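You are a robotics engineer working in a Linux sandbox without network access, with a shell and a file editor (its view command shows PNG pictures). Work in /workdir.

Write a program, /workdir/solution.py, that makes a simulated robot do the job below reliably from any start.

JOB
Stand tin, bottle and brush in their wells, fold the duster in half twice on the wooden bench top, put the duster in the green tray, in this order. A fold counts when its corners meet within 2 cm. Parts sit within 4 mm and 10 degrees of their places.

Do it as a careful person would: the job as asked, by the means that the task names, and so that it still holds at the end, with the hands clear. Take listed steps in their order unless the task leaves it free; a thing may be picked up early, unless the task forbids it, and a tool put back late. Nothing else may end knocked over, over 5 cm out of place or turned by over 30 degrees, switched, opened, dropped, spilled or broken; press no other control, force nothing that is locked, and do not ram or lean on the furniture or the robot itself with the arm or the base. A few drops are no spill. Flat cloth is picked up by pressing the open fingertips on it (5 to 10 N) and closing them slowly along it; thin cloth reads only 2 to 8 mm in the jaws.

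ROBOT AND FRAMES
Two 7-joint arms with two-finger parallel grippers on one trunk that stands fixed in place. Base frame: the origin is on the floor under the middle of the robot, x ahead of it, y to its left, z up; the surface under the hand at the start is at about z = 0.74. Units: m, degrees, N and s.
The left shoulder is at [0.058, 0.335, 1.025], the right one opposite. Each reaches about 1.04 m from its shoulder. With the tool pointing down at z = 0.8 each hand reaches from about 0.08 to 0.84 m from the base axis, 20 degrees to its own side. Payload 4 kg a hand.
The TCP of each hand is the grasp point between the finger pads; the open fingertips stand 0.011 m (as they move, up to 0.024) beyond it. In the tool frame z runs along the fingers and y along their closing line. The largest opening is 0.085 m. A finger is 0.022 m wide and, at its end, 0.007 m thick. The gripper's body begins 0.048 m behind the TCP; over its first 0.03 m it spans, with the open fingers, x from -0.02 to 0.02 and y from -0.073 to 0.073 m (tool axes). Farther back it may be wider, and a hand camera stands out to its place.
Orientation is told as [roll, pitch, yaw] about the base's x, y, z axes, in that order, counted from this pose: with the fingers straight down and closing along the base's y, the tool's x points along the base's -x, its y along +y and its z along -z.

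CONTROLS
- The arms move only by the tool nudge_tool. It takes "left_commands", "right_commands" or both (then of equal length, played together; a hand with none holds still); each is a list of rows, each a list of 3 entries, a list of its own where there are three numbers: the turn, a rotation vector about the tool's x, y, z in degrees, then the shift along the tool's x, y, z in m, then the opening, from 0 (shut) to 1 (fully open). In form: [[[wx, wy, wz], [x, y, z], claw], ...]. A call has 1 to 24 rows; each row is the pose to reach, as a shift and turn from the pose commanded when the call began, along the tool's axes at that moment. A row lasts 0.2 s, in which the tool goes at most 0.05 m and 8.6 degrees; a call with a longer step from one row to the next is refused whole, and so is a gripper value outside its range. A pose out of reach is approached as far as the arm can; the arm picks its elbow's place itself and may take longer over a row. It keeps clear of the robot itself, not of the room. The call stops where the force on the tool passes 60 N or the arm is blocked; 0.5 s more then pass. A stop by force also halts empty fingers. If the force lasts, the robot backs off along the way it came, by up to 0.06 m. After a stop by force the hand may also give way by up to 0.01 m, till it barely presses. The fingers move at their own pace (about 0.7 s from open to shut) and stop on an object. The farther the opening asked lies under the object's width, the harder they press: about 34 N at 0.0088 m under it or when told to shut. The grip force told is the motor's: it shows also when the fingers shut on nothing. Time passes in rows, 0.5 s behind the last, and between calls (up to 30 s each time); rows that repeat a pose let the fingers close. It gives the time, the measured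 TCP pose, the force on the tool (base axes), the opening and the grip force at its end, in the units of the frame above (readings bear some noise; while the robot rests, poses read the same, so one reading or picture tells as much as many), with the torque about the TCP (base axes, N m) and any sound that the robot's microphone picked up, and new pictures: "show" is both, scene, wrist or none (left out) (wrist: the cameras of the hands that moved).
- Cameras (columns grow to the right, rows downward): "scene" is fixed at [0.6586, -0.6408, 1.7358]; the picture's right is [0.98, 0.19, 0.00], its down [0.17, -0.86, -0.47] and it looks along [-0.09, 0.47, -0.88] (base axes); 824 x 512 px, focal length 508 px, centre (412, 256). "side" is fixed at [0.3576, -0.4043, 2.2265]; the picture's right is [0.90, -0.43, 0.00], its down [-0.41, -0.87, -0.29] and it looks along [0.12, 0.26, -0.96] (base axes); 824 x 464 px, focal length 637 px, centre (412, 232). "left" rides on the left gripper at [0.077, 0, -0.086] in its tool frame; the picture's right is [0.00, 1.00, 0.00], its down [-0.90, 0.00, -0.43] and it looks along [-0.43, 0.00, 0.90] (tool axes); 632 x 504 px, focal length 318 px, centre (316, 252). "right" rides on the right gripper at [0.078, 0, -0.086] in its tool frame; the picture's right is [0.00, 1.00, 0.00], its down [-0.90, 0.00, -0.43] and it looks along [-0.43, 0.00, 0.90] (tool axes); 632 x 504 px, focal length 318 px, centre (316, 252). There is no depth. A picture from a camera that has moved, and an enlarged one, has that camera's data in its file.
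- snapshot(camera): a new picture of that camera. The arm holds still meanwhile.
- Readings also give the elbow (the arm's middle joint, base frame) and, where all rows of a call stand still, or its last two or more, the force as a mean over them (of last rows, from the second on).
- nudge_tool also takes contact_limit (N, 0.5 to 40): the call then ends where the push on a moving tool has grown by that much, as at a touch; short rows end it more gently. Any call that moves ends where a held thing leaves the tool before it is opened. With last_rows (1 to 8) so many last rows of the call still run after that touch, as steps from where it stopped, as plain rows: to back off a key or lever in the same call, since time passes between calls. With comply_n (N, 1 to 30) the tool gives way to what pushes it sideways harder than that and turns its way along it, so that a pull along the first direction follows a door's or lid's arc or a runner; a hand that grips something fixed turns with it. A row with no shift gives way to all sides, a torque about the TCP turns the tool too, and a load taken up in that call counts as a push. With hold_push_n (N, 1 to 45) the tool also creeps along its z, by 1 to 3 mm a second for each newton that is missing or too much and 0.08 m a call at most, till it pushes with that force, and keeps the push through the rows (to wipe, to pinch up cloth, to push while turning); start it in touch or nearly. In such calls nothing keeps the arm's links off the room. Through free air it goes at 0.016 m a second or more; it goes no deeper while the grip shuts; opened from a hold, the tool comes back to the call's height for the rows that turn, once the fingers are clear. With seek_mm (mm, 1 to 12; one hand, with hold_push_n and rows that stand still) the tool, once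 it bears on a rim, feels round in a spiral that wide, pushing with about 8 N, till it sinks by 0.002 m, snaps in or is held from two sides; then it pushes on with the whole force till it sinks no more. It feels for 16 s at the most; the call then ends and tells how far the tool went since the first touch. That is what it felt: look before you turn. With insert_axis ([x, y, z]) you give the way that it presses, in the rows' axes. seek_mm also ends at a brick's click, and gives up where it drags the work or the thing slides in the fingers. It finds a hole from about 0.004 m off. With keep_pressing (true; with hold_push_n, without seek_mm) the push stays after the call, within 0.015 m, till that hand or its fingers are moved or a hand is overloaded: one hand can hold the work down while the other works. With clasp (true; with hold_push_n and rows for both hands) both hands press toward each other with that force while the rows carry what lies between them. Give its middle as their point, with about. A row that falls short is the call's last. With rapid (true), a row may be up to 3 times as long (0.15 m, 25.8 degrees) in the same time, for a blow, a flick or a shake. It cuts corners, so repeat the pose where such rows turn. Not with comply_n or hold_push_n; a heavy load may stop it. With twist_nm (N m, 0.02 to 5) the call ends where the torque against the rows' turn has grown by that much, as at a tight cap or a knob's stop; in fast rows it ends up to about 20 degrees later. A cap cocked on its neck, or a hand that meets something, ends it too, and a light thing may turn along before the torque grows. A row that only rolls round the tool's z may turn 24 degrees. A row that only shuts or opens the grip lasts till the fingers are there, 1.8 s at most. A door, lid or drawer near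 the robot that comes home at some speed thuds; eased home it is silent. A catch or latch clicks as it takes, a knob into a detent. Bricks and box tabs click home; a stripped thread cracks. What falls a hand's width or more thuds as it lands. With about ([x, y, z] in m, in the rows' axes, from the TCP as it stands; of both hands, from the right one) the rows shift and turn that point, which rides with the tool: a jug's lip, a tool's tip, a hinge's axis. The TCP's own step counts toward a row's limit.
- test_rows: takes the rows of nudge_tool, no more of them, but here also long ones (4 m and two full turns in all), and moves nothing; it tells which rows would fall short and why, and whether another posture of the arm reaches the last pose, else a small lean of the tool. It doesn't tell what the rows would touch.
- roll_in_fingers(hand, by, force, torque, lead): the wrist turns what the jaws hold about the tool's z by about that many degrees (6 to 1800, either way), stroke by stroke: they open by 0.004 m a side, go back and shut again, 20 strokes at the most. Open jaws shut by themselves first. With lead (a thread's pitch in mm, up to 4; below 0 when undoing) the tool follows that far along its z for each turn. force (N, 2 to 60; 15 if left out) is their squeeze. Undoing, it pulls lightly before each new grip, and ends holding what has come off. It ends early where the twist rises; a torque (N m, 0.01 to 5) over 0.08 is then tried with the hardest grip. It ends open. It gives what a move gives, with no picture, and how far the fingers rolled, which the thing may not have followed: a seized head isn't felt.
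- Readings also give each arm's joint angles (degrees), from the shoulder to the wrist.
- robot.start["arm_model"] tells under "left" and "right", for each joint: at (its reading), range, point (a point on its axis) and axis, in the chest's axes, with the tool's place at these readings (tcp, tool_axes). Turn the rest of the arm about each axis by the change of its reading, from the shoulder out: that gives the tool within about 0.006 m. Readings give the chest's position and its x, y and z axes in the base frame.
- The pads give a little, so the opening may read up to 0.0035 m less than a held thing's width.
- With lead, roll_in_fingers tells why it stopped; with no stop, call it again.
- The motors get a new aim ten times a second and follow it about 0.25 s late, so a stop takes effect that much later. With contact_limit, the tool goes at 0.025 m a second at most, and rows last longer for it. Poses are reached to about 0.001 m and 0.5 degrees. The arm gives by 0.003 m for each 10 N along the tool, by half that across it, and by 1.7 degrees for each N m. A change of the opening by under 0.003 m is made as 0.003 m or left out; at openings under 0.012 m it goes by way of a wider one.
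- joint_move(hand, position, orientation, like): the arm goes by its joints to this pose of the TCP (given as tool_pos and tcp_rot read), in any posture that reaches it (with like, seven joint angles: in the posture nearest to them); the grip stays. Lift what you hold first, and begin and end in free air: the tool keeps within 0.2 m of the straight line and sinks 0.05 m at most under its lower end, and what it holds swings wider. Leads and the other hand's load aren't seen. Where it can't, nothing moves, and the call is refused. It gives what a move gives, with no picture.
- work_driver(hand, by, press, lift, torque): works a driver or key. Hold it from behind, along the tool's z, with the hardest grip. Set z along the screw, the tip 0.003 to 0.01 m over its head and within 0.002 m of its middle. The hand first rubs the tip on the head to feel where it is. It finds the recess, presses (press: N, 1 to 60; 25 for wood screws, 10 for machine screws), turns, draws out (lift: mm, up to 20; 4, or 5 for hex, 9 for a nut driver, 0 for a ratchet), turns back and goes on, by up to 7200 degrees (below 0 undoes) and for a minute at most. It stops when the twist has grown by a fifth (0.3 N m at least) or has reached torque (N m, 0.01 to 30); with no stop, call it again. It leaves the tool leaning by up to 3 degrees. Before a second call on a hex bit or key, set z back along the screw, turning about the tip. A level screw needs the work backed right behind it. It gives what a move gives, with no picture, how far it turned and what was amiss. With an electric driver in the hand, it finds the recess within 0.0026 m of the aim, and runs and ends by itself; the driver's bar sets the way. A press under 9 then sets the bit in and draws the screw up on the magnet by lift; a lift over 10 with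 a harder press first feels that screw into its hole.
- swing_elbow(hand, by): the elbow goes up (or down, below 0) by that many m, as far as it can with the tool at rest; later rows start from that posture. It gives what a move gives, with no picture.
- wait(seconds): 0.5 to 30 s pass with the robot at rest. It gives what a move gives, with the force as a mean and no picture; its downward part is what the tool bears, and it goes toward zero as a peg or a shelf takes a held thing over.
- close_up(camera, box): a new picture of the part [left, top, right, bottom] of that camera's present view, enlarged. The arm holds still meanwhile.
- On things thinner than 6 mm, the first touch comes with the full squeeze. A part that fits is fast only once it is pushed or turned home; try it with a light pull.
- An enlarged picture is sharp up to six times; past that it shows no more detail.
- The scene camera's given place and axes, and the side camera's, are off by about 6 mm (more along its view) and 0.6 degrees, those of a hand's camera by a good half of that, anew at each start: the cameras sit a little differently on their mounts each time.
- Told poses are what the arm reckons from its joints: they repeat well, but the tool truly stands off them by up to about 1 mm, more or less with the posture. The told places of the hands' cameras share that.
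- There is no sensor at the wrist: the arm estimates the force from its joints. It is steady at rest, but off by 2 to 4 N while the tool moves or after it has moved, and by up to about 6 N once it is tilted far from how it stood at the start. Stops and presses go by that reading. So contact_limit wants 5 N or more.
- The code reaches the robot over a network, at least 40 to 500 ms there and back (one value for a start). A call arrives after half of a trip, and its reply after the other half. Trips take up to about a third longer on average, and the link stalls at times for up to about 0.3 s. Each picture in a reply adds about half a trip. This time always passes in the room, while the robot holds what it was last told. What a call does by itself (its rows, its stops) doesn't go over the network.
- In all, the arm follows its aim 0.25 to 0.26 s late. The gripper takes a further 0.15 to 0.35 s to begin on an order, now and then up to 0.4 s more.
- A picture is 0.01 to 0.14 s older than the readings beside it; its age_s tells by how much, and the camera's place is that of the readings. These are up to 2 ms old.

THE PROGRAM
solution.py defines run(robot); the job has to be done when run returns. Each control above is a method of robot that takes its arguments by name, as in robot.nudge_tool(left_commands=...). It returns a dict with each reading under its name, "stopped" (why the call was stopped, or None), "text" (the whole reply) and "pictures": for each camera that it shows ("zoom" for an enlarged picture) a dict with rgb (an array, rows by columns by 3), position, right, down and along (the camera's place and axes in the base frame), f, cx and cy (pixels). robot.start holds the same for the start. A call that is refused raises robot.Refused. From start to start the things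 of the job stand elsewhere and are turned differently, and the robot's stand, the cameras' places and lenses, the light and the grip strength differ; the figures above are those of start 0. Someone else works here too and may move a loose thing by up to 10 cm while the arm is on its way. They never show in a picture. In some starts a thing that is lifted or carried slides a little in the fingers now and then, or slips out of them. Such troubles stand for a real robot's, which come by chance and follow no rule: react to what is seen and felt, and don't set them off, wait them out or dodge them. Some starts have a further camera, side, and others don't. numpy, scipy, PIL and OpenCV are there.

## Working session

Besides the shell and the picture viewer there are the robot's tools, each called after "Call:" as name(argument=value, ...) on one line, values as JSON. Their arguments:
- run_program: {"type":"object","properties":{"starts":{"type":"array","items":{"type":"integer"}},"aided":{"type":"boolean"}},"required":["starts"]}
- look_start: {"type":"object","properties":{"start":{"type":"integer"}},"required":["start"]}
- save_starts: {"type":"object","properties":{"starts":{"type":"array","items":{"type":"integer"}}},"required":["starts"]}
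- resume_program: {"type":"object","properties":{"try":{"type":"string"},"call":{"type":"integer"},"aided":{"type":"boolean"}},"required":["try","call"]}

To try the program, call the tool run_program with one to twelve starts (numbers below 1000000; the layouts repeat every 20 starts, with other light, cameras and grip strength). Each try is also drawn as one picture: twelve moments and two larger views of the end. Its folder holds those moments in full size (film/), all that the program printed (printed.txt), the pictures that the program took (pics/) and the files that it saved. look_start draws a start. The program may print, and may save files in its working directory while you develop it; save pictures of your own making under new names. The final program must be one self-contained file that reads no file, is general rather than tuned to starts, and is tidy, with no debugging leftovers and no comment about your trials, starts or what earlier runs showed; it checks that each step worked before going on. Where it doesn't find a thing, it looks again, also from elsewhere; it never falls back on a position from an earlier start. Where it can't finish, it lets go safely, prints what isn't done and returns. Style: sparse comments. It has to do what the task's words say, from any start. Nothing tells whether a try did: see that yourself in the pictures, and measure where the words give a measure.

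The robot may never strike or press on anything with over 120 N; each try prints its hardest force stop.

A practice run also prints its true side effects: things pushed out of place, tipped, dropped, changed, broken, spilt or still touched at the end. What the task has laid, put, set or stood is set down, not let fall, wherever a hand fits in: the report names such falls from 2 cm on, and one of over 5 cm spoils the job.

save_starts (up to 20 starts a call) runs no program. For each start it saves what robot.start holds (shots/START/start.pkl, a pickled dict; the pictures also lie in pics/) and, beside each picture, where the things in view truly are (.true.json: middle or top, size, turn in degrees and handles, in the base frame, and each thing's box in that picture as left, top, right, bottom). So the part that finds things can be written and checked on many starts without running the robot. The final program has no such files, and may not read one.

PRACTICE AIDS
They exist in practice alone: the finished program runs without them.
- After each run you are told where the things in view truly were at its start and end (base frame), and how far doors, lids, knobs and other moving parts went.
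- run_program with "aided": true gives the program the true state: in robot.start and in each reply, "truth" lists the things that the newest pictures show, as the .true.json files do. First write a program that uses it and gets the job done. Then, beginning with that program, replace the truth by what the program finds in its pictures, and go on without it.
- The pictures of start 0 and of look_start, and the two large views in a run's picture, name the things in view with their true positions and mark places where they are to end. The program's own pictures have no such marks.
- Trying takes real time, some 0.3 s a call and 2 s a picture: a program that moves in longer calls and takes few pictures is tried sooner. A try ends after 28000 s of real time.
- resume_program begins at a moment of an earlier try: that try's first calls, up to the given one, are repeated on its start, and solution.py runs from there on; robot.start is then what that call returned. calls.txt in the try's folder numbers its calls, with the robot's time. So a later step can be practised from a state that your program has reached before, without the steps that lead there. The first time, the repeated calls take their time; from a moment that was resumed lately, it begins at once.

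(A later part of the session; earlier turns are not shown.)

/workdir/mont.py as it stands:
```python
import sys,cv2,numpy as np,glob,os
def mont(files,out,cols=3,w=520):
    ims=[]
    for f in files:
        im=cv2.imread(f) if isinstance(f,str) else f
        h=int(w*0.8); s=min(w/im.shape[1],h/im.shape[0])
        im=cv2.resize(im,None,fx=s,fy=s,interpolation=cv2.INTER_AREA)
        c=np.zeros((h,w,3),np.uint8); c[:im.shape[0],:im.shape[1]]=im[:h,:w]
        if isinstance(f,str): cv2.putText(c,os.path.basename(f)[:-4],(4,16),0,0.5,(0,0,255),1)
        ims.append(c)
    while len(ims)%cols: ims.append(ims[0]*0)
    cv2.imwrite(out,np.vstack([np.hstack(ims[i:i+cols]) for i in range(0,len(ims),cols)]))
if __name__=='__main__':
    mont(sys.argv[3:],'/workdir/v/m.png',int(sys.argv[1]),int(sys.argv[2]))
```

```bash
        self.move(hand, ridge.moved(Z * 0.05), ridge)
        self.play({hand: [ridge.but(gap=gap) for gap in (0.03, 0.015, 0, 0, 0)]})
        self.dus('ridge')
        self.move(hand, self.pose(hand).but(p=at(ridge.p, BENCH + 0.21)), step=0.02)
        _, laying = self.bench_laying(hand, cloth.centre, inset - SIDE / 4)
        self.lay(hand, laying)
        self.spine = laying
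        return True

    def scoop(self, hand, cloth):
        """Slide one finger under the spine of the folded duster, grip it and lift it; gives its middle's offset."""
        ends = min((cloth.side(i) for i in range(4)), key=lambda s: (s[0] + s[1]) @ self.spine.inward)
        along = unit(ends[1] - ends[0])
        inward, middle = np.cross(Z, along), np.mean(ends, 0)
        yaw = easy_yaw(hand, middle, bearing(inward) + 90)
        tip = at(middle - along * 0.02 + inward * 0.009, BENCH + 0.006)
        pose = tip_pose(tip, inward, 40, 0.04, yaw)
        self.go(hand, pose.moved(Z * 0.08 - inward * 0.04))
        if not cloth.still_lies(self.look(hand)):
            return None
        self.move(hand, pose.moved(Z * 0.03 - inward * 0.03), pose.moved(-inward * 0.025), step=0.03)
        self.move(hand, pose, step=0.006)
        rows = [tip_pose(tip, inward, 40, gap, yaw).but(gap=gap - 0.005) for gap in np.linspace(0.04, 0.005, 8)]
        self.play({hand: rows + [tip_pose(tip + Z * 0.001, inward, 40, 0.004, yaw).but(gap=0)] * 4})
        self.dus('scoop')
        self.move(hand, Pose(at(pose.p + inward * 0.09, BENCH + 0.21), yaw, gap=0), step=0.02)
        return 0.02

    def duster(self):
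        cloth = self.survey_cloth(self.cloth.centre if self.cloth else None)
        while not self.fold_once(cloth):
            cloth = self.survey_cloth(cloth.centre)
        cloth = self.survey_cloth(self.strip_centre(cloth))
        while not self.fold_again(cloth):
            cloth = self.survey_cloth(cloth.centre)
        cloth = self.survey_cloth(self.spine.tips[-1] + self.spine.inward * 0.07, BENCH + 0.005)
        while (skew := self.scoop('right', cloth)) is None:
            cloth = self.survey_cloth(cloth.centre, BENCH + 0.005)
        _, laying = self.tray_laying('right', skew)
        self.lay('right', laying)
        self.survey_cloth(self.tray.middle, BENCH + 0.009)
E
sed -i 's/^SAFE = 0.89/SIDE = 0.315\nSAFE = 0.89/; s/^HOVER = 0.1/HOVER = 0.1\nTRAY_TRACK = ((0.235, 0.185, 0), (0.2, 0.13, 0.2), (0.043, 0.017, 1), (0.028, 0.009, 1), (0.008, 0.009, 1))/' dev/m.py
cat >> dev/d.py <<'E'
def dus(a,tag=''):
    t=thing(a,'duster'); s=f"{a.state['time']:.0f}s {tag} w{a.width('left')*1000:.1f}/{a.width('right')*1000:.1f}"
    if tag=='seen': s=f"{a.state['time']:.0f}s seen {a.cloth.size*1000} {a.cloth.fill:.2f} yaw{a.cloth.yaw:.0f}"
    if t and tag.split()[0] in('seen','hang'):
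        C=np.array(t['own_corners']); D=lambda i,j: round(1000*np.linalg.norm(C[i]-C[j]))
        s+=f" top{(t['top_z']-.74)*1000:.0f} D {D(0,3)} {D(1,2)} | {D(0,1)} {D(2,3)} | {D(0,2)} {D(1,3)}"
        if D(0,1)<100: s+=' '+' '.join('(%d %d %d)'%tuple(np.round((c-C.mean(0))*1000)) for c in C)
        elif D(0,3)>100: s+=f" err{np.abs(a.cloth.corners-C)[:,:2].max()*1000:.0f}"
    print(s)
Workplace.dus=dus
E
sed -i 's/^Bench.note/Workplace.note/' dev/d.py
cat > dev/r2.py <<'E'
def run(robot):
    a=Folding(robot)
    a.P=dict(low1=0.03,off=0.047,zp=0.030,track=((0.31,0.185,0.7),(0.29,0.16,0.7),(0.2,0.115,0.7),(0.043,0.018,1),(0.028,0.01,1),(0.008,0.01,1)))
    try:
        a.begin()
        for it in a.items: a.stand(it)
        a.duster()
    except Exception: print(traceback.format_exc())
E
cat > t12.py <<'E'
from ld import *
globals().update(use('m.py','v.py','f.py','j.py','c.py'))
NAME={'tin':'polish tin','bottle':'oil bottle','brush':'track brush'}
np.set_printoptions(precision=2,suppress=True,linewidth=200)
for s in range(20):
    a=Folding(R(s)); T=things(s); g=T['green tray']; a.tray=Tray(*g['centre'][:2],g['yaw']); b=np.array(T['wooden bench top']['top'][:2]); a.low,a.high=b-TOP_SIZE/2,b+TOP_SIZE/2
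    a.P=dict(track=((0.31,0.185,0.7),(0.29,0.16,0.7),(0.2,0.115,0.7),(0.043,0.018,1),(0.028,0.01,1),(0.008,0.01,1)))
    for it in a.items: it.foot=a.tray.well(it)
    c=Cloth(np.array(T['duster']['own_corners']),BENCH); t=time.time(); sc=a.strip_centre(c)
    h='right' if within_reach('right',Pose(sc+[.065,0,.07],-180)) else 'left'
    m,l=a.bench_laying(h,sc,0.03); m2,l2=a.tray_laying('right',0.02)
    print(s,c.centre[:2],sc[:2],h,round(m,3),l and (l.tips[-1][:2],round(bearing(l.inward))),'|',round(m2-3e-4*l2.tilt,3),round(bearing(l2.inward)),round(l2.yaw),l2.tilt,round(time.time()-t,1))
E
python3 t12.py; sed -i 's/M\[s,h\],white/M[s,h],white/' t10.py; python3 t10.py
```

```text
0 [0.59 0.01] [0.53 0.03] right 0.024 (array([0.52, 0.01]), 90) | 0.016 92 -178 32 0.3
1 [0.44 0.06] [0.48 0.03] right 0.025 (array([0.49, 0.04]), 90) | 0.016 78 -192 32 0.4
2 [0.44 0.01] [0.48 0.03] right 0.025 (array([0.49, 0.04]), 90) | 0.016 85 -185 32 0.3
3 [0.51 0.08] [0.48 0.03] right 0.025 (array([0.49, 0.04]), 90) | 0.016 78 -192 40 0.3
4 [0.54 0.06] [0.48 0.03] right 0.025 (array([0.49, 0.04]), 90) | 0.016 77 -193 40 0.4
5 [0.45 0.21] [0.48 0.16] right 0.023 (array([0.43, 0.1 ]), 90) | -0.067 -177 -87 16 0.2
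6 [0.54 0.06] [0.48 0.09] right 0.024 (array([0.46, 0.07]), 90) | -0.004 171 -99 16 0.3
7 [0.49 0.16] [0.48 0.14] right 0.024 (array([0.43, 0.1 ]), 90) | 0.017 -62 -152 32 0.2
8 [0.44 0.11] [0.48 0.11] right 0.024 (array([0.43, 0.1 ]), 90) | 0.017 -57 -147 32 0.3
9 [ 0.49 -0.04] [0.48 0.03] right 0.024 (array([0.49, 0.01]), 90) | 0.017 -73 -163 40 0.3
10 [0.49 0.11] [0.48 0.12] right 0.024 (array([0.43, 0.1 ]), 90) | 0.018 155 -115 16 0.3
11 [0.54 0.11] [0.48 0.09] right 0.024 (array([0.46, 0.07]), 90) | 0.016 65 -205 40 0.3
12 [0.55 0.07] [0.48 0.06] right 0.025 (array([0.46, 0.07]), 90) | 0.016 79 -191 40 0.3
13 [0.53 0.09] [0.48 0.06] right 0.025 (array([0.46, 0.07]), 90) | 0.018 -12 -102 24 0.3
14 [0.42 0.02] [0.48 0.03] right 0.025 (array([0.49, 0.04]), 90) | 0.016 93 -177 24 0.2
15 [0.41 0.11] [0.48 0.13] right 0.024 (array([0.43, 0.1 ]), 90) | 0.017 106 -164 24 0.2
16 [ 0.51 -0.06] [0.48 0.03] right 0.024 (array([0.49, 0.01]), 90) | 0.017 83 -187 32 0.3
17 [0.54 0.06] [0.48 0.06] right 0.025 (array([0.46, 0.07]), 90) | 0.016 69 -201 40 0.3
18 [0.54 0.01] [0.48 0.03] right 0.025 (array([0.49, 0.04]), 90) | 0.016 -120 -210 16 0.3
19 [0.52 0.05] [0.48 0.03] right 0.025 (array([0.49, 0.04]), 90) | 0.017 98 -172 24 0.3Traceback (most recent call last):
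  File "/workdir/t10.py", line 22, in <module>
    uv=V[h].project(at(c,BENCH+it.mark)); clear=V[h].covers(uv) and (uv[1]<280 or 240<uv[0]<390)
                               ^^^^^^^
AttributeError: 'Item' object has no attribute 'mark'. Did you mean: 'marks'?
```

```bash
cd /workdir && ls && wc -l dev/*.py && cat mk.sh lg.sh rep.sh && cat dev/m.py
```

```text
__pycache__
bundle.pkl
dev
dump.py
lay.py
ld.py
lg.sh
mk.sh
mont.py
mounts.pkl
pad0.pkl
pics
rep.sh
runs
shots
show.sh
solution.py
start0
t1.py
t10.py
t11.py
t12.py
t2.py
t3.py
t4.py
t5.py
t6.py
t7.py
t8.py
t9.py
tools.py
v
  113 dev/base.py
  175 dev/c.py
   28 dev/d.py
   25 dev/e1.py
   38 dev/e10.py
   39 dev/e11.py
   28 dev/e12.py
   30 dev/e13.py
   19 dev/e2.py
   41 dev/e3.py
   39 dev/e4.py
   40 dev/e5.py
   27 dev/e6.py
   23 dev/e7.py
   17 dev/e8.py
   26 dev/e9.py
  224 dev/f.py
  378 dev/j.py
  141 dev/m.py
    8 dev/r1.py
    8 dev/r2.py
  117 dev/v.py
  119 dev/x.py
 1703 total
#!/bin/bash
cd /workdir; cat "$@" > solution.py; python3 -m py_compile solution.py
#!/bin/bash
# logs of the newest run
cd /workdir; date; n=$(ls runs | tail -1 | cut -d_ -f1)
for d in $(ls -d runs/${n}_start* | sort -t t -k3 -n); do echo == $d; grep -v -e '^  ' -e '^$' -e Traceback ${@} $d/log.txt | cut -c1-420; done
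#!/bin/bash
# rep.sh RUN cols width [grep -v patterns]
cd /workdir; date; n=$1; c=${2:-6}; w=${3:-300}
D=$(ls -d runs/${n}_start* | sort -t t -k3 -n)
for d in $D; do echo == $d; grep -v -e '^\[\[' -e settle -e hang1 $d/log.txt; done
python3 mont.py $c $w $(for d in $D; do ls $d/pics/*.png | grep -v /000_ | tail -$c; done)
from functools import cached_property
from itertools import product

import cv2
import numpy as np
from scipy.ndimage import binary_fill_holes, binary_opening, label
from scipy.optimize import least_squares, minimize
from scipy.spatial.transform import Rotation

X, Y, Z = np.eye(3)
DOWN = np.diag([-1.0, 1.0, -1.0])
HANDS = ('left', 'right')
SIGN = {'left': 1, 'right': -1}
JAWS = 0.085
BENCH = 0.74
SIDE = 0.315
SAFE = 0.89
HOVER = 0.1
TRAY_TRACK = ((0.235, 0.185, 0), (0.2, 0.13, 0.2), (0.043, 0.017, 1), (0.028, 0.009, 1), (0.008, 0.009, 1))
TOP_SIZE = np.array([0.472, 0.848])


def unit(v):
    v = np.asarray(v, float)
    return v / np.linalg.norm(v)


def heading(degrees):
    return np.array([np.cos(np.radians(degrees)), np.sin(np.radians(degrees)), 0.0])


def bearing(v):
    return float(np.degrees(np.arctan2(v[1], v[0])))


def wrap(degrees, period=360):
    return (degrees + period / 2) % period - period / 2


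def at(p, z):
    return np.array([p[0], p[1], z], float)


def spin(rotvec):
    return Rotation.from_rotvec(rotvec, degrees=True).as_matrix()


def azimuth(hand, p):
    return bearing(np.asarray(p) - [0.06, 0.33 * SIGN[hand], 0])


class Pose:
    """A hand's place, its yaw, the lean of its fingers (degrees, toward a level direction) and its opening."""
    FIELDS = ('p', 'yaw', 'lean', 'gap')

    def __init__(self, p, yaw, lean=(0, 0, 0), gap=JAWS):
        self.p, self.yaw, self.lean, self.gap = np.array(p, float), yaw, np.array(lean, float), gap

    def but(self, **changes):
        return Pose(**{**{k: getattr(self, k) for k in self.FIELDS}, **changes})

    def moved(self, shift):
        return self.but(p=self.p + shift)

    def backed(self, distance):
        return self.moved(-distance * self.axes[:, 2])

    def toward(self, other, t):
        return Pose(*(getattr(self, k) * (1 - t) + getattr(other, k) * t for k in self.FIELDS))

    @cached_property
    def axes(self):
        return spin(np.cross(self.lean, Z)) @ spin(Z * self.yaw) @ DOWN


class Arms:
    def __init__(self, robot):
        self.robot = robot
        self.state = dict(robot.start)
        self.gap = {h: JAWS if self.state[h + '_gripper_force'] < 5 else 0.0 for h in HANDS}

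    def call(self, name, **arguments):
        reply = getattr(self.robot, name)(**arguments)
        self.state.update(reply)
        return reply

    def width(self, hand):
        return self.state[hand + '_width']

    def pose(self, hand):
        p = np.array(self.state[hand + '_tool_pos'])
        axes = Rotation.from_euler('xyz', self.state[hand + '_tcp_rot'], degrees=True).as_matrix() @ DOWN
        level = at(axes[:, 2], 0)
        size = np.linalg.norm(level)
        lean = level / max(size, 1e-9) * np.degrees(np.arctan2(size, -axes[2, 2]))
        yaw = bearing(-(spin(np.cross(lean, Z)).T @ axes)[:, 0])
        rough = azimuth(hand, p) + SIGN[hand] * (180 - self.state[hand + '_joint angles'][6])
        return Pose(p, rough + wrap(yaw - rough), lean, self.gap[hand])

    def trace(self, start, poses, step=0.045, turn=8.0):
        rows = []
        for end in poses:
            angle = abs(end.yaw - start.yaw) + np.linalg.norm(end.lean - start.lean)
            count = max(1, int(np.ceil(max(np.linalg.norm(end.p - start.p) / step, angle / turn))))
            rows += [start.toward(end, (i + 1) / count) for i in range(count)]
            start = end
        return rows

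    def commands(self, hand, rows):
        now = self.pose(hand)
        back = now.axes.T
        return [[Rotation.from_matrix(back @ row.axes).as_rotvec(degrees=True).tolist(),
                 (back @ (row.p - now.p)).tolist(), float(np.clip(row.gap / JAWS, 0, 1))] for row in rows]

    def play(self, tracks, **options):
        count = max(map(len, tracks.values()))
        tracks = {h: rows + rows[-1:] * (count - len(rows)) for h, rows in tracks.items()}
        for first in range(0, count, 24):
            part = {h: rows[first:first + 24] for h, rows in tracks.items()}
            commands = {h + '_commands': self.commands(h, rows) for h, rows in part.items()}
            self.gap.update({h: rows[-1].gap for h, rows in part.items()})
            stopped = self.call('nudge_tool', **commands, **options)['stopped']
            if stopped:
                return stopped
        return None

    def move(self, hand, *poses, step=0.045, turn=8.0, **options):
        return self.play({hand: self.trace(self.pose(hand), poses, step, turn)}, **options)

    def move_both(self, *pairs, step=0.045):
        tracks = {h: [] for h in HANDS}
        last = {h: self.pose(h) for h in HANDS}
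        for pair in pairs:
            count = max(len(self.trace(last[h], [pair[h]], step)) for h in HANDS)
            for h in HANDS:
                tracks[h] += [last[h].toward(pair[h], (i + 1) / count) for i in range(count)]
            last = pair
        return self.play(tracks)

    def snap(self, camera):
        return self.call('snapshot', camera=camera)['pictures'][camera]
```

```bash
cd /workdir && cat dev/v.py dev/f.py
```

```text
class View:
    """A picture with its camera's true place and its pixels sorted by colour."""

    def __init__(self, picture, mount=np.zeros(6), gains=1.0):
        axes = np.array([picture[k] for k in ('right', 'down', 'along')]).T
        self.place = picture['position'] + axes @ mount[:3]
        self.axes = axes @ spin(mount[3:])
        self.focal = picture['f']
        self.centre = np.array([picture['cx'], picture['cy']]) - 0.5
        self.raw, self.gains, self.numbered = picture['rgb'], gains, {}

    @cached_property
    def rgb(self):
        return cv2.GaussianBlur(self.raw.astype(np.float32), (0, 0), 0.7) * np.float32(self.gains)

    @cached_property
    def colours(self):
        hue, sat, value = cv2.split(cv2.cvtColor(self.rgb, cv2.COLOR_RGB2HSV))
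        lit = value > 40
        return {'red': lit & (abs(wrap(hue)) < 15) & (sat > 0.45),
                'orange': lit & (hue > 16) & (hue < 28.5) & (sat > 0.6),
                'wood': lit & (hue > 27) & (hue < 38) & (sat > 0.39) & (sat < 0.62),
                'yellow': lit & (hue > 37.5) & (hue < 64) & (sat > 0.57),
                'green': (value > 20) & (hue > 70) & (hue < 170) & (sat > 0.2),
                'blue': lit & (hue > 185) & (hue < 250) & (sat > 0.15),
                'dark': (value < 125) & (sat < 0.38),
                'grey': sat < 0.38}

    def patches(self, colour):
        """Numbered patches of a colour, lettering filled in, but for those that the picture's edge cuts."""
        if colour not in self.numbered:
            numbers, _ = label(binary_fill_holes(binary_opening(self.colours[colour], np.ones((2, 2)))))
            cut = np.r_[numbers[0], numbers[-1], numbers[:, 0], numbers[:, -1]]
            self.numbered[colour] = numbers * ~np.isin(numbers, cut)
        return self.numbered[colour]

    def project(self, points):
        local = (np.asarray(points) - self.place) @ self.axes
        return local[..., :2] / np.maximum(local[..., 2:], 1e-3) * self.focal + self.centre

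    def onto(self, pixels, z):
        flat = (np.asarray(pixels) - self.centre) / self.focal
        rays = flat @ self.axes[:, :2].T + self.axes[:, 2]
        return self.place + rays * (z - self.place[2]) / np.minimum(rays[..., 2:], -1e-3)

    def covers(self, pixels):
        return ((pixels > 2) & (pixels < np.array(self.raw.shape[1::-1]) - 3)).all(-1)

    def contrast(self, edges, offsets):
        """Colour change across projected edge pieces, at offsets along their normals."""
        along = edges[:, 1] - edges[:, 0]
        normals = along[:, ::-1] * [1, -1] / (np.linalg.norm(along, axis=1, keepdims=True) + 1e-9)
        spots = edges.mean(1)[:, None] + normals[:, None] * offsets[:, None]
        step = sample(self.rgb, spots + normals[:, None] * 0.7) - sample(self.rgb, spots - normals[:, None] * 0.7)
        return np.linalg.norm(step, axis=2) * self.covers(spots), normals


def sample(image, pixels):
    pixels = np.float32(pixels)
    return cv2.remap(image, pixels[..., 0], pixels[..., 1], cv2.INTER_LINEAR)


def pieces(start, end, count):
    points = np.linspace(start, end, count + 1)
    return np.stack([points[:-1], points[1:]], 1)


def ring(radius, z, count=24):
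    angles = np.linspace(0, 2 * np.pi, count + 1)
    return np.stack([radius * np.cos(angles), radius * np.sin(angles), np.full(count + 1, z)], 1)


def fit_edges(view, edges, guess, spread, spans):
    """Move a model's projected edges onto those of the picture; also gives which pieces found theirs."""
    found = guess
    for span in spans:
        offsets = np.arange(-span, span + 0.1, 0.25)
        now = edges(found)
        strength, normals = view.contrast(now, offsets)
        peak = (strength * np.exp(-(offsets / span) ** 2 / 2)).argmax(1)
        top = strength[np.arange(len(peak)), peak]
        near = np.maximum(strength - 0.7 * top[:, None], 0) * (abs(offsets - offsets[peak][:, None]) < 1.6)
        target = now.mean(1) + normals * ((near @ offsets) / (near.sum(1) + 1e-9))[:, None]
        weight = np.clip(top / 12 - 0.3, 0, 1)

        def misses(params):
            return np.r_[((edges(params).mean(1) - target) * normals).sum(1) * weight, 0.2 * (params - guess) / spread]

        result = least_squares(misses, found, loss='cauchy', f_scale=span / 5, x_scale=spread)
        found = result.x
    return found, (weight > 0.3) & (abs(result.fun[:len(weight)]) < 0.8 * weight)


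def pad_edges(width):
    one = np.concatenate([pieces([9.6, 7.7, 6], [9.7, 7.7, -23], 12), pieces([9.6, 2.5, 6], [9.9, 2.3, -23], 10),
                          pieces([9.6, 7.2, 9.15], [9.6, 3, 9.15], 6), pieces([9.8, 7.2, -25.85], [9.8, 3, -25.85], 6),
                          pieces([-12.5, 0.9, -25], [-12.3, 0.8, 4], 14), pieces([6, 0.8, 12.1], [-6, 0.8, 12.1], 8)])
    one = one / 1000 + [0, width / 2, 0]
    return np.concatenate([one, one * [1, -1, 1]])


def camera_mount(picture, pose, width):
    """How far a hand's camera sits off its told place, from where it sees the open finger pads."""
    pads = pose.p + pad_edges(width) @ pose.axes.T
    told = View(picture)

    def score(shift):
        strength, _ = told.contrast(told.project(pads - told.axes @ shift), np.array([-1.5, 0, 1.5]))
        return np.sqrt(strength.max(1)).sum()

    steps = np.arange(-6, 7) * 0.0015
    shift = max(product(steps, steps, steps * 2), key=score)
    mount, _ = fit_edges(told, lambda m: View(picture, m).project(pads), np.r_[shift, 0, 0, 0],
                         np.repeat([0.004, 0.15], 3), (4, 3, 2, 2))
    return mount


def white_balance(view):
    """Channel gains that give the wood its standard colour."""
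    grid = np.stack(np.meshgrid(np.arange(0.39, 0.68, 0.005), np.arange(-0.33, 0.28, 0.005), BENCH), -1)[:, :, 0]
    colours = sample(view.rgb, view.project(grid)).reshape(-1, 3)
    red, green, blue = colours.T
    wood = (red > 70) & (red > green) & (green > 1.15 * blue) & (blue > 0.3 * red)
    return np.array([200, 155, 100]) / np.median(colours[wood], 0) if wood.sum() > 100 else 1.0


def best_rectangle(votes, size, z, yaws):
    """Centre and yaw of the level rectangle that holds most votes; votes are pairs of a view and an image."""
    cell = 0.004
    span = np.arange(-160, 161) * cell
    flat = np.stack(np.meshgrid(span, span, 0), -1)[:, :, 0]
    best = (-np.inf,)
    for yaw in yaws:
        grid = flat @ spin(Z * yaw).T + [0.53, -0.03, z]
        plan = sum(sample(np.float32(image), view.project(grid)) for view, image in votes)
        total = cv2.boxFilter(plan, -1, tuple(int(s / cell / 2) * 2 + 1 for s in size), normalize=False,
                              borderType=cv2.BORDER_CONSTANT)
        if total.max() > best[0]:
            best = total.max(), grid.reshape(-1, 3)[total.argmax()], yaw
    return best[1:]


def find_bench(views):
    votes = [(v, v.colours['wood'] - 0.5 * (v.colours['grey'] & (v.rgb[..., 1] > 110))) for v in views]
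    centre, _ = best_rectangle(votes, TOP_SIZE, BENCH, [0])
    return centre[:2] - TOP_SIZE / 2, centre[:2] + TOP_SIZE / 2


class Tray:
    HALF = np.array([0.1425, 0.1005])
    FLOOR, DECK, RIM = 0.004, 0.02, 0.0247

    def __init__(self, x, y, yaw):
        self.origin, self.yaw, self.axes = np.array([x, y, BENCH]), yaw, spin(Z * yaw)

    def point(self, local):
        return self.origin + np.asarray(local) @ self.axes.T

    def local(self, points):
        return (np.asarray(points) - self.origin) @ self.axes

    def well(self, item):
        return self.point([0.1019, item.well, self.FLOOR])

    @property
    def middle(self):
        return self.point([-0.04, 0, self.FLOOR])

    def edges(self, eye, empty):
        """The rims of the empty wells, the deck's edge and the outline as seen from eye, in the tray's axes."""
        rims = [ring(item.radius + 0.001, self.DECK) + [0.1019, item.well, 0] for item in empty]
        parts = [np.stack([rim[:-1], rim[1:]], 1) for rim in rims]
        parts.append(pieces([0.0621, -0.09, self.DECK], [0.0621, 0.09, self.DECK], 16))
        for axis, side in product((0, 1), (1, -1)):
            ends = np.zeros((2, 3))
            ends[:, axis] = side * self.HALF[axis]
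            ends[:, 1 - axis] = np.array([0.9, -0.9]) * self.HALF[1 - axis]
            ends[:, 2] = 0 if side * self.local(eye)[axis] > self.HALF[axis] else self.RIM
            parts.append(pieces(*ends, 14))
        return np.concatenate(parts)


def fit_tray(view, guess, empty, spans):
    model = guess.edges(view.place, empty)
    found, hits = fit_edges(view, lambda p: view.project(Tray(*p).point(model)), np.r_[guess.origin[:2], guess.yaw],
                            np.array([0.01, 0.01, 3]), spans)
    tray = Tray(*found)
    spots = view.project(tray.point(model.mean(1)))
    on_green = sample(cv2.dilate(np.float32(view.colours['green']), np.ones((5, 5))), spots[None])[0] > 0.5
    hits &= on_green
    inner = slice(0, -56)
    return tray, min(hits[inner].sum() / max(on_green[inner].sum(), 12), hits.sum() / 35)


def find_tray(view, empty, guess=None):
    if guess is not None:
        tray, quality = fit_tray(view, guess, empty, (5, 3, 2))
        if quality > 0.7:
            return tray
    votes = [(view, 1.0 * view.colours['green'] - view.colours['wood'] - view.colours['blue'])]
    centre, yaw = best_rectangle(votes, Tray.HALF * 2 + 0.004, BENCH + 0.018, range(0, 180, 3))
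    tray, quality = max((fit_tray(view, Tray(*centre[:2], yaw + turn), empty, (9, 6, 4, 2, 2)) for turn in (0, 180)),
                        key=lambda fit: fit[1])
    return tray if quality > 0.6 else None


class Shape:
    """A round body known by one colour; its slices are radius and height in mm, twice, and a colour."""

    def __init__(self, colour, slices):
        self.colour = colour
        self.rings = np.array([np.r_[ring(r0, z0), ring(r1, z1)] for r0, z0, r1, z1, _ in slices]) / 1000
        self.marks = [{colour: 1, 'grey': 2, None: 3}[s[4]] for s in slices]
        self.radius, self.height = self.rings[..., 0].max(), self.rings[..., 2].max()
        self.mark_height = np.mean([r[:, 2] for r, mark in zip(self.rings, self.marks) if mark == 1][-1])

    def outline(self, view, foot, axis, sunk):
        side = unit(np.cross(axis, X if axis[2] > 0.5 else Z))
        return view.project(np.maximum(self.rings, [-1, -1, sunk]) @ [side, np.cross(axis, side), axis] + foot)

    def fit(self, view, placing, guess, steps, sunk=0.0):
        """Move the drawn body onto its colours in the picture; placing turns parameters into foot and axis."""
        pixels = self.outline(view, *placing(guess), sunk).reshape(-1, 2)
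        if not view.covers(pixels.mean(0)):
            return (0, *placing(guess))
        margin = 0.02 * view.focal / np.linalg.norm(placing(guess)[0] - view.place)
        corner = pixels.min(0) - margin
        size = np.minimum(np.ptp(pixels, axis=0) + 2 * margin, 600)
        zoom = 220 / size.max()
        grid = np.stack(np.meshgrid(*(np.arange(int(s * zoom) + 1) / zoom for s in size)), -1) + corner
        own = sample(np.float32(view.patches(self.colour) > 0), grid)
        grey = sample(np.float32(view.colours['grey']), grid)
        total = own.sum()

        def mismatch(params):
            foot, axis = placing(guess + params * steps)
            slices = np.int32(((self.outline(view, foot, axis, sunk) - corner) * zoom).clip(-1e4, 1e4) * 16)
            order = 1 if (view.place - foot) @ axis > self.height / 2 else -1
            image = np.zeros(own.shape, np.uint8)
            for points, mark in zip(slices[::order], self.marks[::order]):
                cv2.fillConvexPoly(image, cv2.convexHull(points), mark, shift=4)
            mine, pale = image == 1, image == 2
            shared = own[mine].sum()
            return 1 - shared / (mine.sum() + total - shared + 1) * (0.6 + 0.4 * (grey[pale].mean() if pale.any() else 1))

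        count = len(guess)
        best = minimize(mismatch, np.zeros(count), method='Nelder-Mead', options={
            'initial_simplex': np.r_[np.zeros((1, count)), np.eye(count)], 'xatol': 0.03, 'fatol': 0.002})
        return (1 - best.fun, *placing(guess + best.x * steps))

    def fit_standing(self, view, foot, sunk=0.0):
        return self.fit(view, lambda p: (at(p, foot[2]), Z), foot[:2], 0.003, sunk)

    def fit_lying(self, view, spot, turn):
        def placing(p):
            return at(p, spot[2]) - heading(p[2]) * self.mark_height, heading(p[2])

        return self.fit(view, placing, np.r_[spot[:2], turn], np.array([0.003, 0.003, 20]))


class Item(Shape):
    """A thing for a well. tip is how high the fingertips grip it, crown what it looks like from right above."""

    def __init__(self, name, colour, slices, well, tip, crown=None):
        super().__init__(colour, slices)
        self.name, self.well, self.tip, self.crown = name, well, tip, crown
        self.foot, self.axis = None, Z

    @property
    def upright(self):
        return self.axis[2] > 0.9

    def confirm(self, view, foot, sunk=0.0):
        return max((shape.fit_standing(view, foot, sunk) for shape in (self, self.crown) if shape), key=lambda f: f[0])

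    def find(self, view, ground):
        """The best match in a picture, standing or lying: its score, foot and axis. ground gives heights."""
        numbers = view.patches(self.colour)
        areas = np.bincount(numbers.ravel())
        fits = [self.confirm(view, self.foot) if self.foot is not None and self.upright else (0, None, Z)]
        for number in 1 + np.argsort(-areas[1:])[:4]:
            pixel = np.argwhere(numbers == number).mean(0)[::-1]
            spot = view.onto(pixel, BENCH + self.mark_height)
            z = ground(spot) or ground(view.onto(pixel, BENCH + self.radius))
            if z is None or areas[number] < 15 or max(fit[0] for fit in fits) > 0.72:
                continue
            fits.append(self.fit_standing(view, at(view.onto(pixel, z + self.mark_height), z)))
            if fits[-1][0] < 0.72:
                fits += [self.fit_lying(view, view.onto(pixel, z + self.radius), turn) for turn in range(0, 360, 45)]
        return max(fits, key=lambda fit: fit[0] + 0.08 * fit[2][2])


def job_items():
    tin = [(24.5, 0, 24.5, 28, 'red'), (25, 28, 25, 36, None), (25, 36, 24.5, 36.7, 'grey'), (22.8, 37, 22.8, 37, 'red')]
    bottle = [(17, 0, 17, 58, 'grey'), (17, 58, 8, 69, 'grey'), (3, 83, 1.5, 98, 'yellow'), (9, 72, 9, 82, 'yellow')]
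    brush = [(11, 0, 11, 30, 'orange'), (11, 30, 8.7, 51, 'orange'), (10, 51, 10, 65, None), (10, 65, 10.2, 86, 'grey')]
    return [Item('tin', 'red', tin, -0.0618, 0.020), Item('bottle', 'yellow', bottle, 0.0102, 0.033),
            Item('brush', 'orange', brush, 0.0702, 0.023, Shape('dark', [(10, 65, 10.2, 86, 'dark')]))]


class Cloth:
    """The duster's outline on a level surface: its four corners, anticlockwise from the near left one."""

    def __init__(self, outline, z):
        (x, y), size, turn = cv2.minAreaRect(np.float32(outline[:, :2]))
        self.yaw = wrap(turn, 90)
        self.size = np.array(size if abs(wrap(turn - self.yaw, 180)) < 45 else size[::-1])
        self.centre, self.axes = np.array([x, y, z]), spin(Z * self.yaw)
        local = (outline - self.centre) @ self.axes
        self.corners = outline[[(local[:, :2] @ way).argmax() for way in ((-1, 1), (-1, -1), (1, -1), (1, 1))]]
        self.fill = cv2.contourArea(np.float32(outline[:, :2])) / self.size.prod()
        self.outline = outline

    def side(self, index):
        return self.corners[index % 4], self.corners[(index + 1) % 4]

    def still_lies(self, view):
        """Whether a picture shows blue just inside this outline and none just outside it."""
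        outward = self.outline - self.centre
        outward /= np.linalg.norm(outward, axis=1, keepdims=True)
        blue, wood = (np.float32(view.colours[c]) for c in ('blue', 'wood'))
        inside, outside = (view.project(self.outline + outward * d)[None] for d in (-0.007, 0.007))
        wrong = sample(wood, inside).sum() + sample(blue, outside).sum()
        return wrong < 0.15 * (sample(blue, inside).sum() + sample(wood, outside).sum())


def find_cloth(view, ground, z):
    """The duster, if it is wholly in view."""
    rows, columns = np.indices(view.raw.shape[:2])
    blue = view.colours['blue'] & ground(view.onto(np.stack([columns, rows], -1), z))
    contours, _ = cv2.findContours(np.uint8(binary_opening(blue, np.ones((3, 3)))), cv2.RETR_EXTERNAL,
                                   cv2.CHAIN_APPROX_NONE)
    if not contours:
        return None
    pixels = max(contours, key=cv2.contourArea)[:, 0]
    hidden = cv2.dilate(np.uint8(binary_opening(view.colours['dark'], np.ones((7, 7)))), np.ones((7, 7)))
    if len(pixels) < 100 or not view.covers(pixels).all() or hidden[pixels[:, 1], pixels[:, 0]].mean() > 0.04:
        return None
    return Cloth(view.onto(pixels, z), z)
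```

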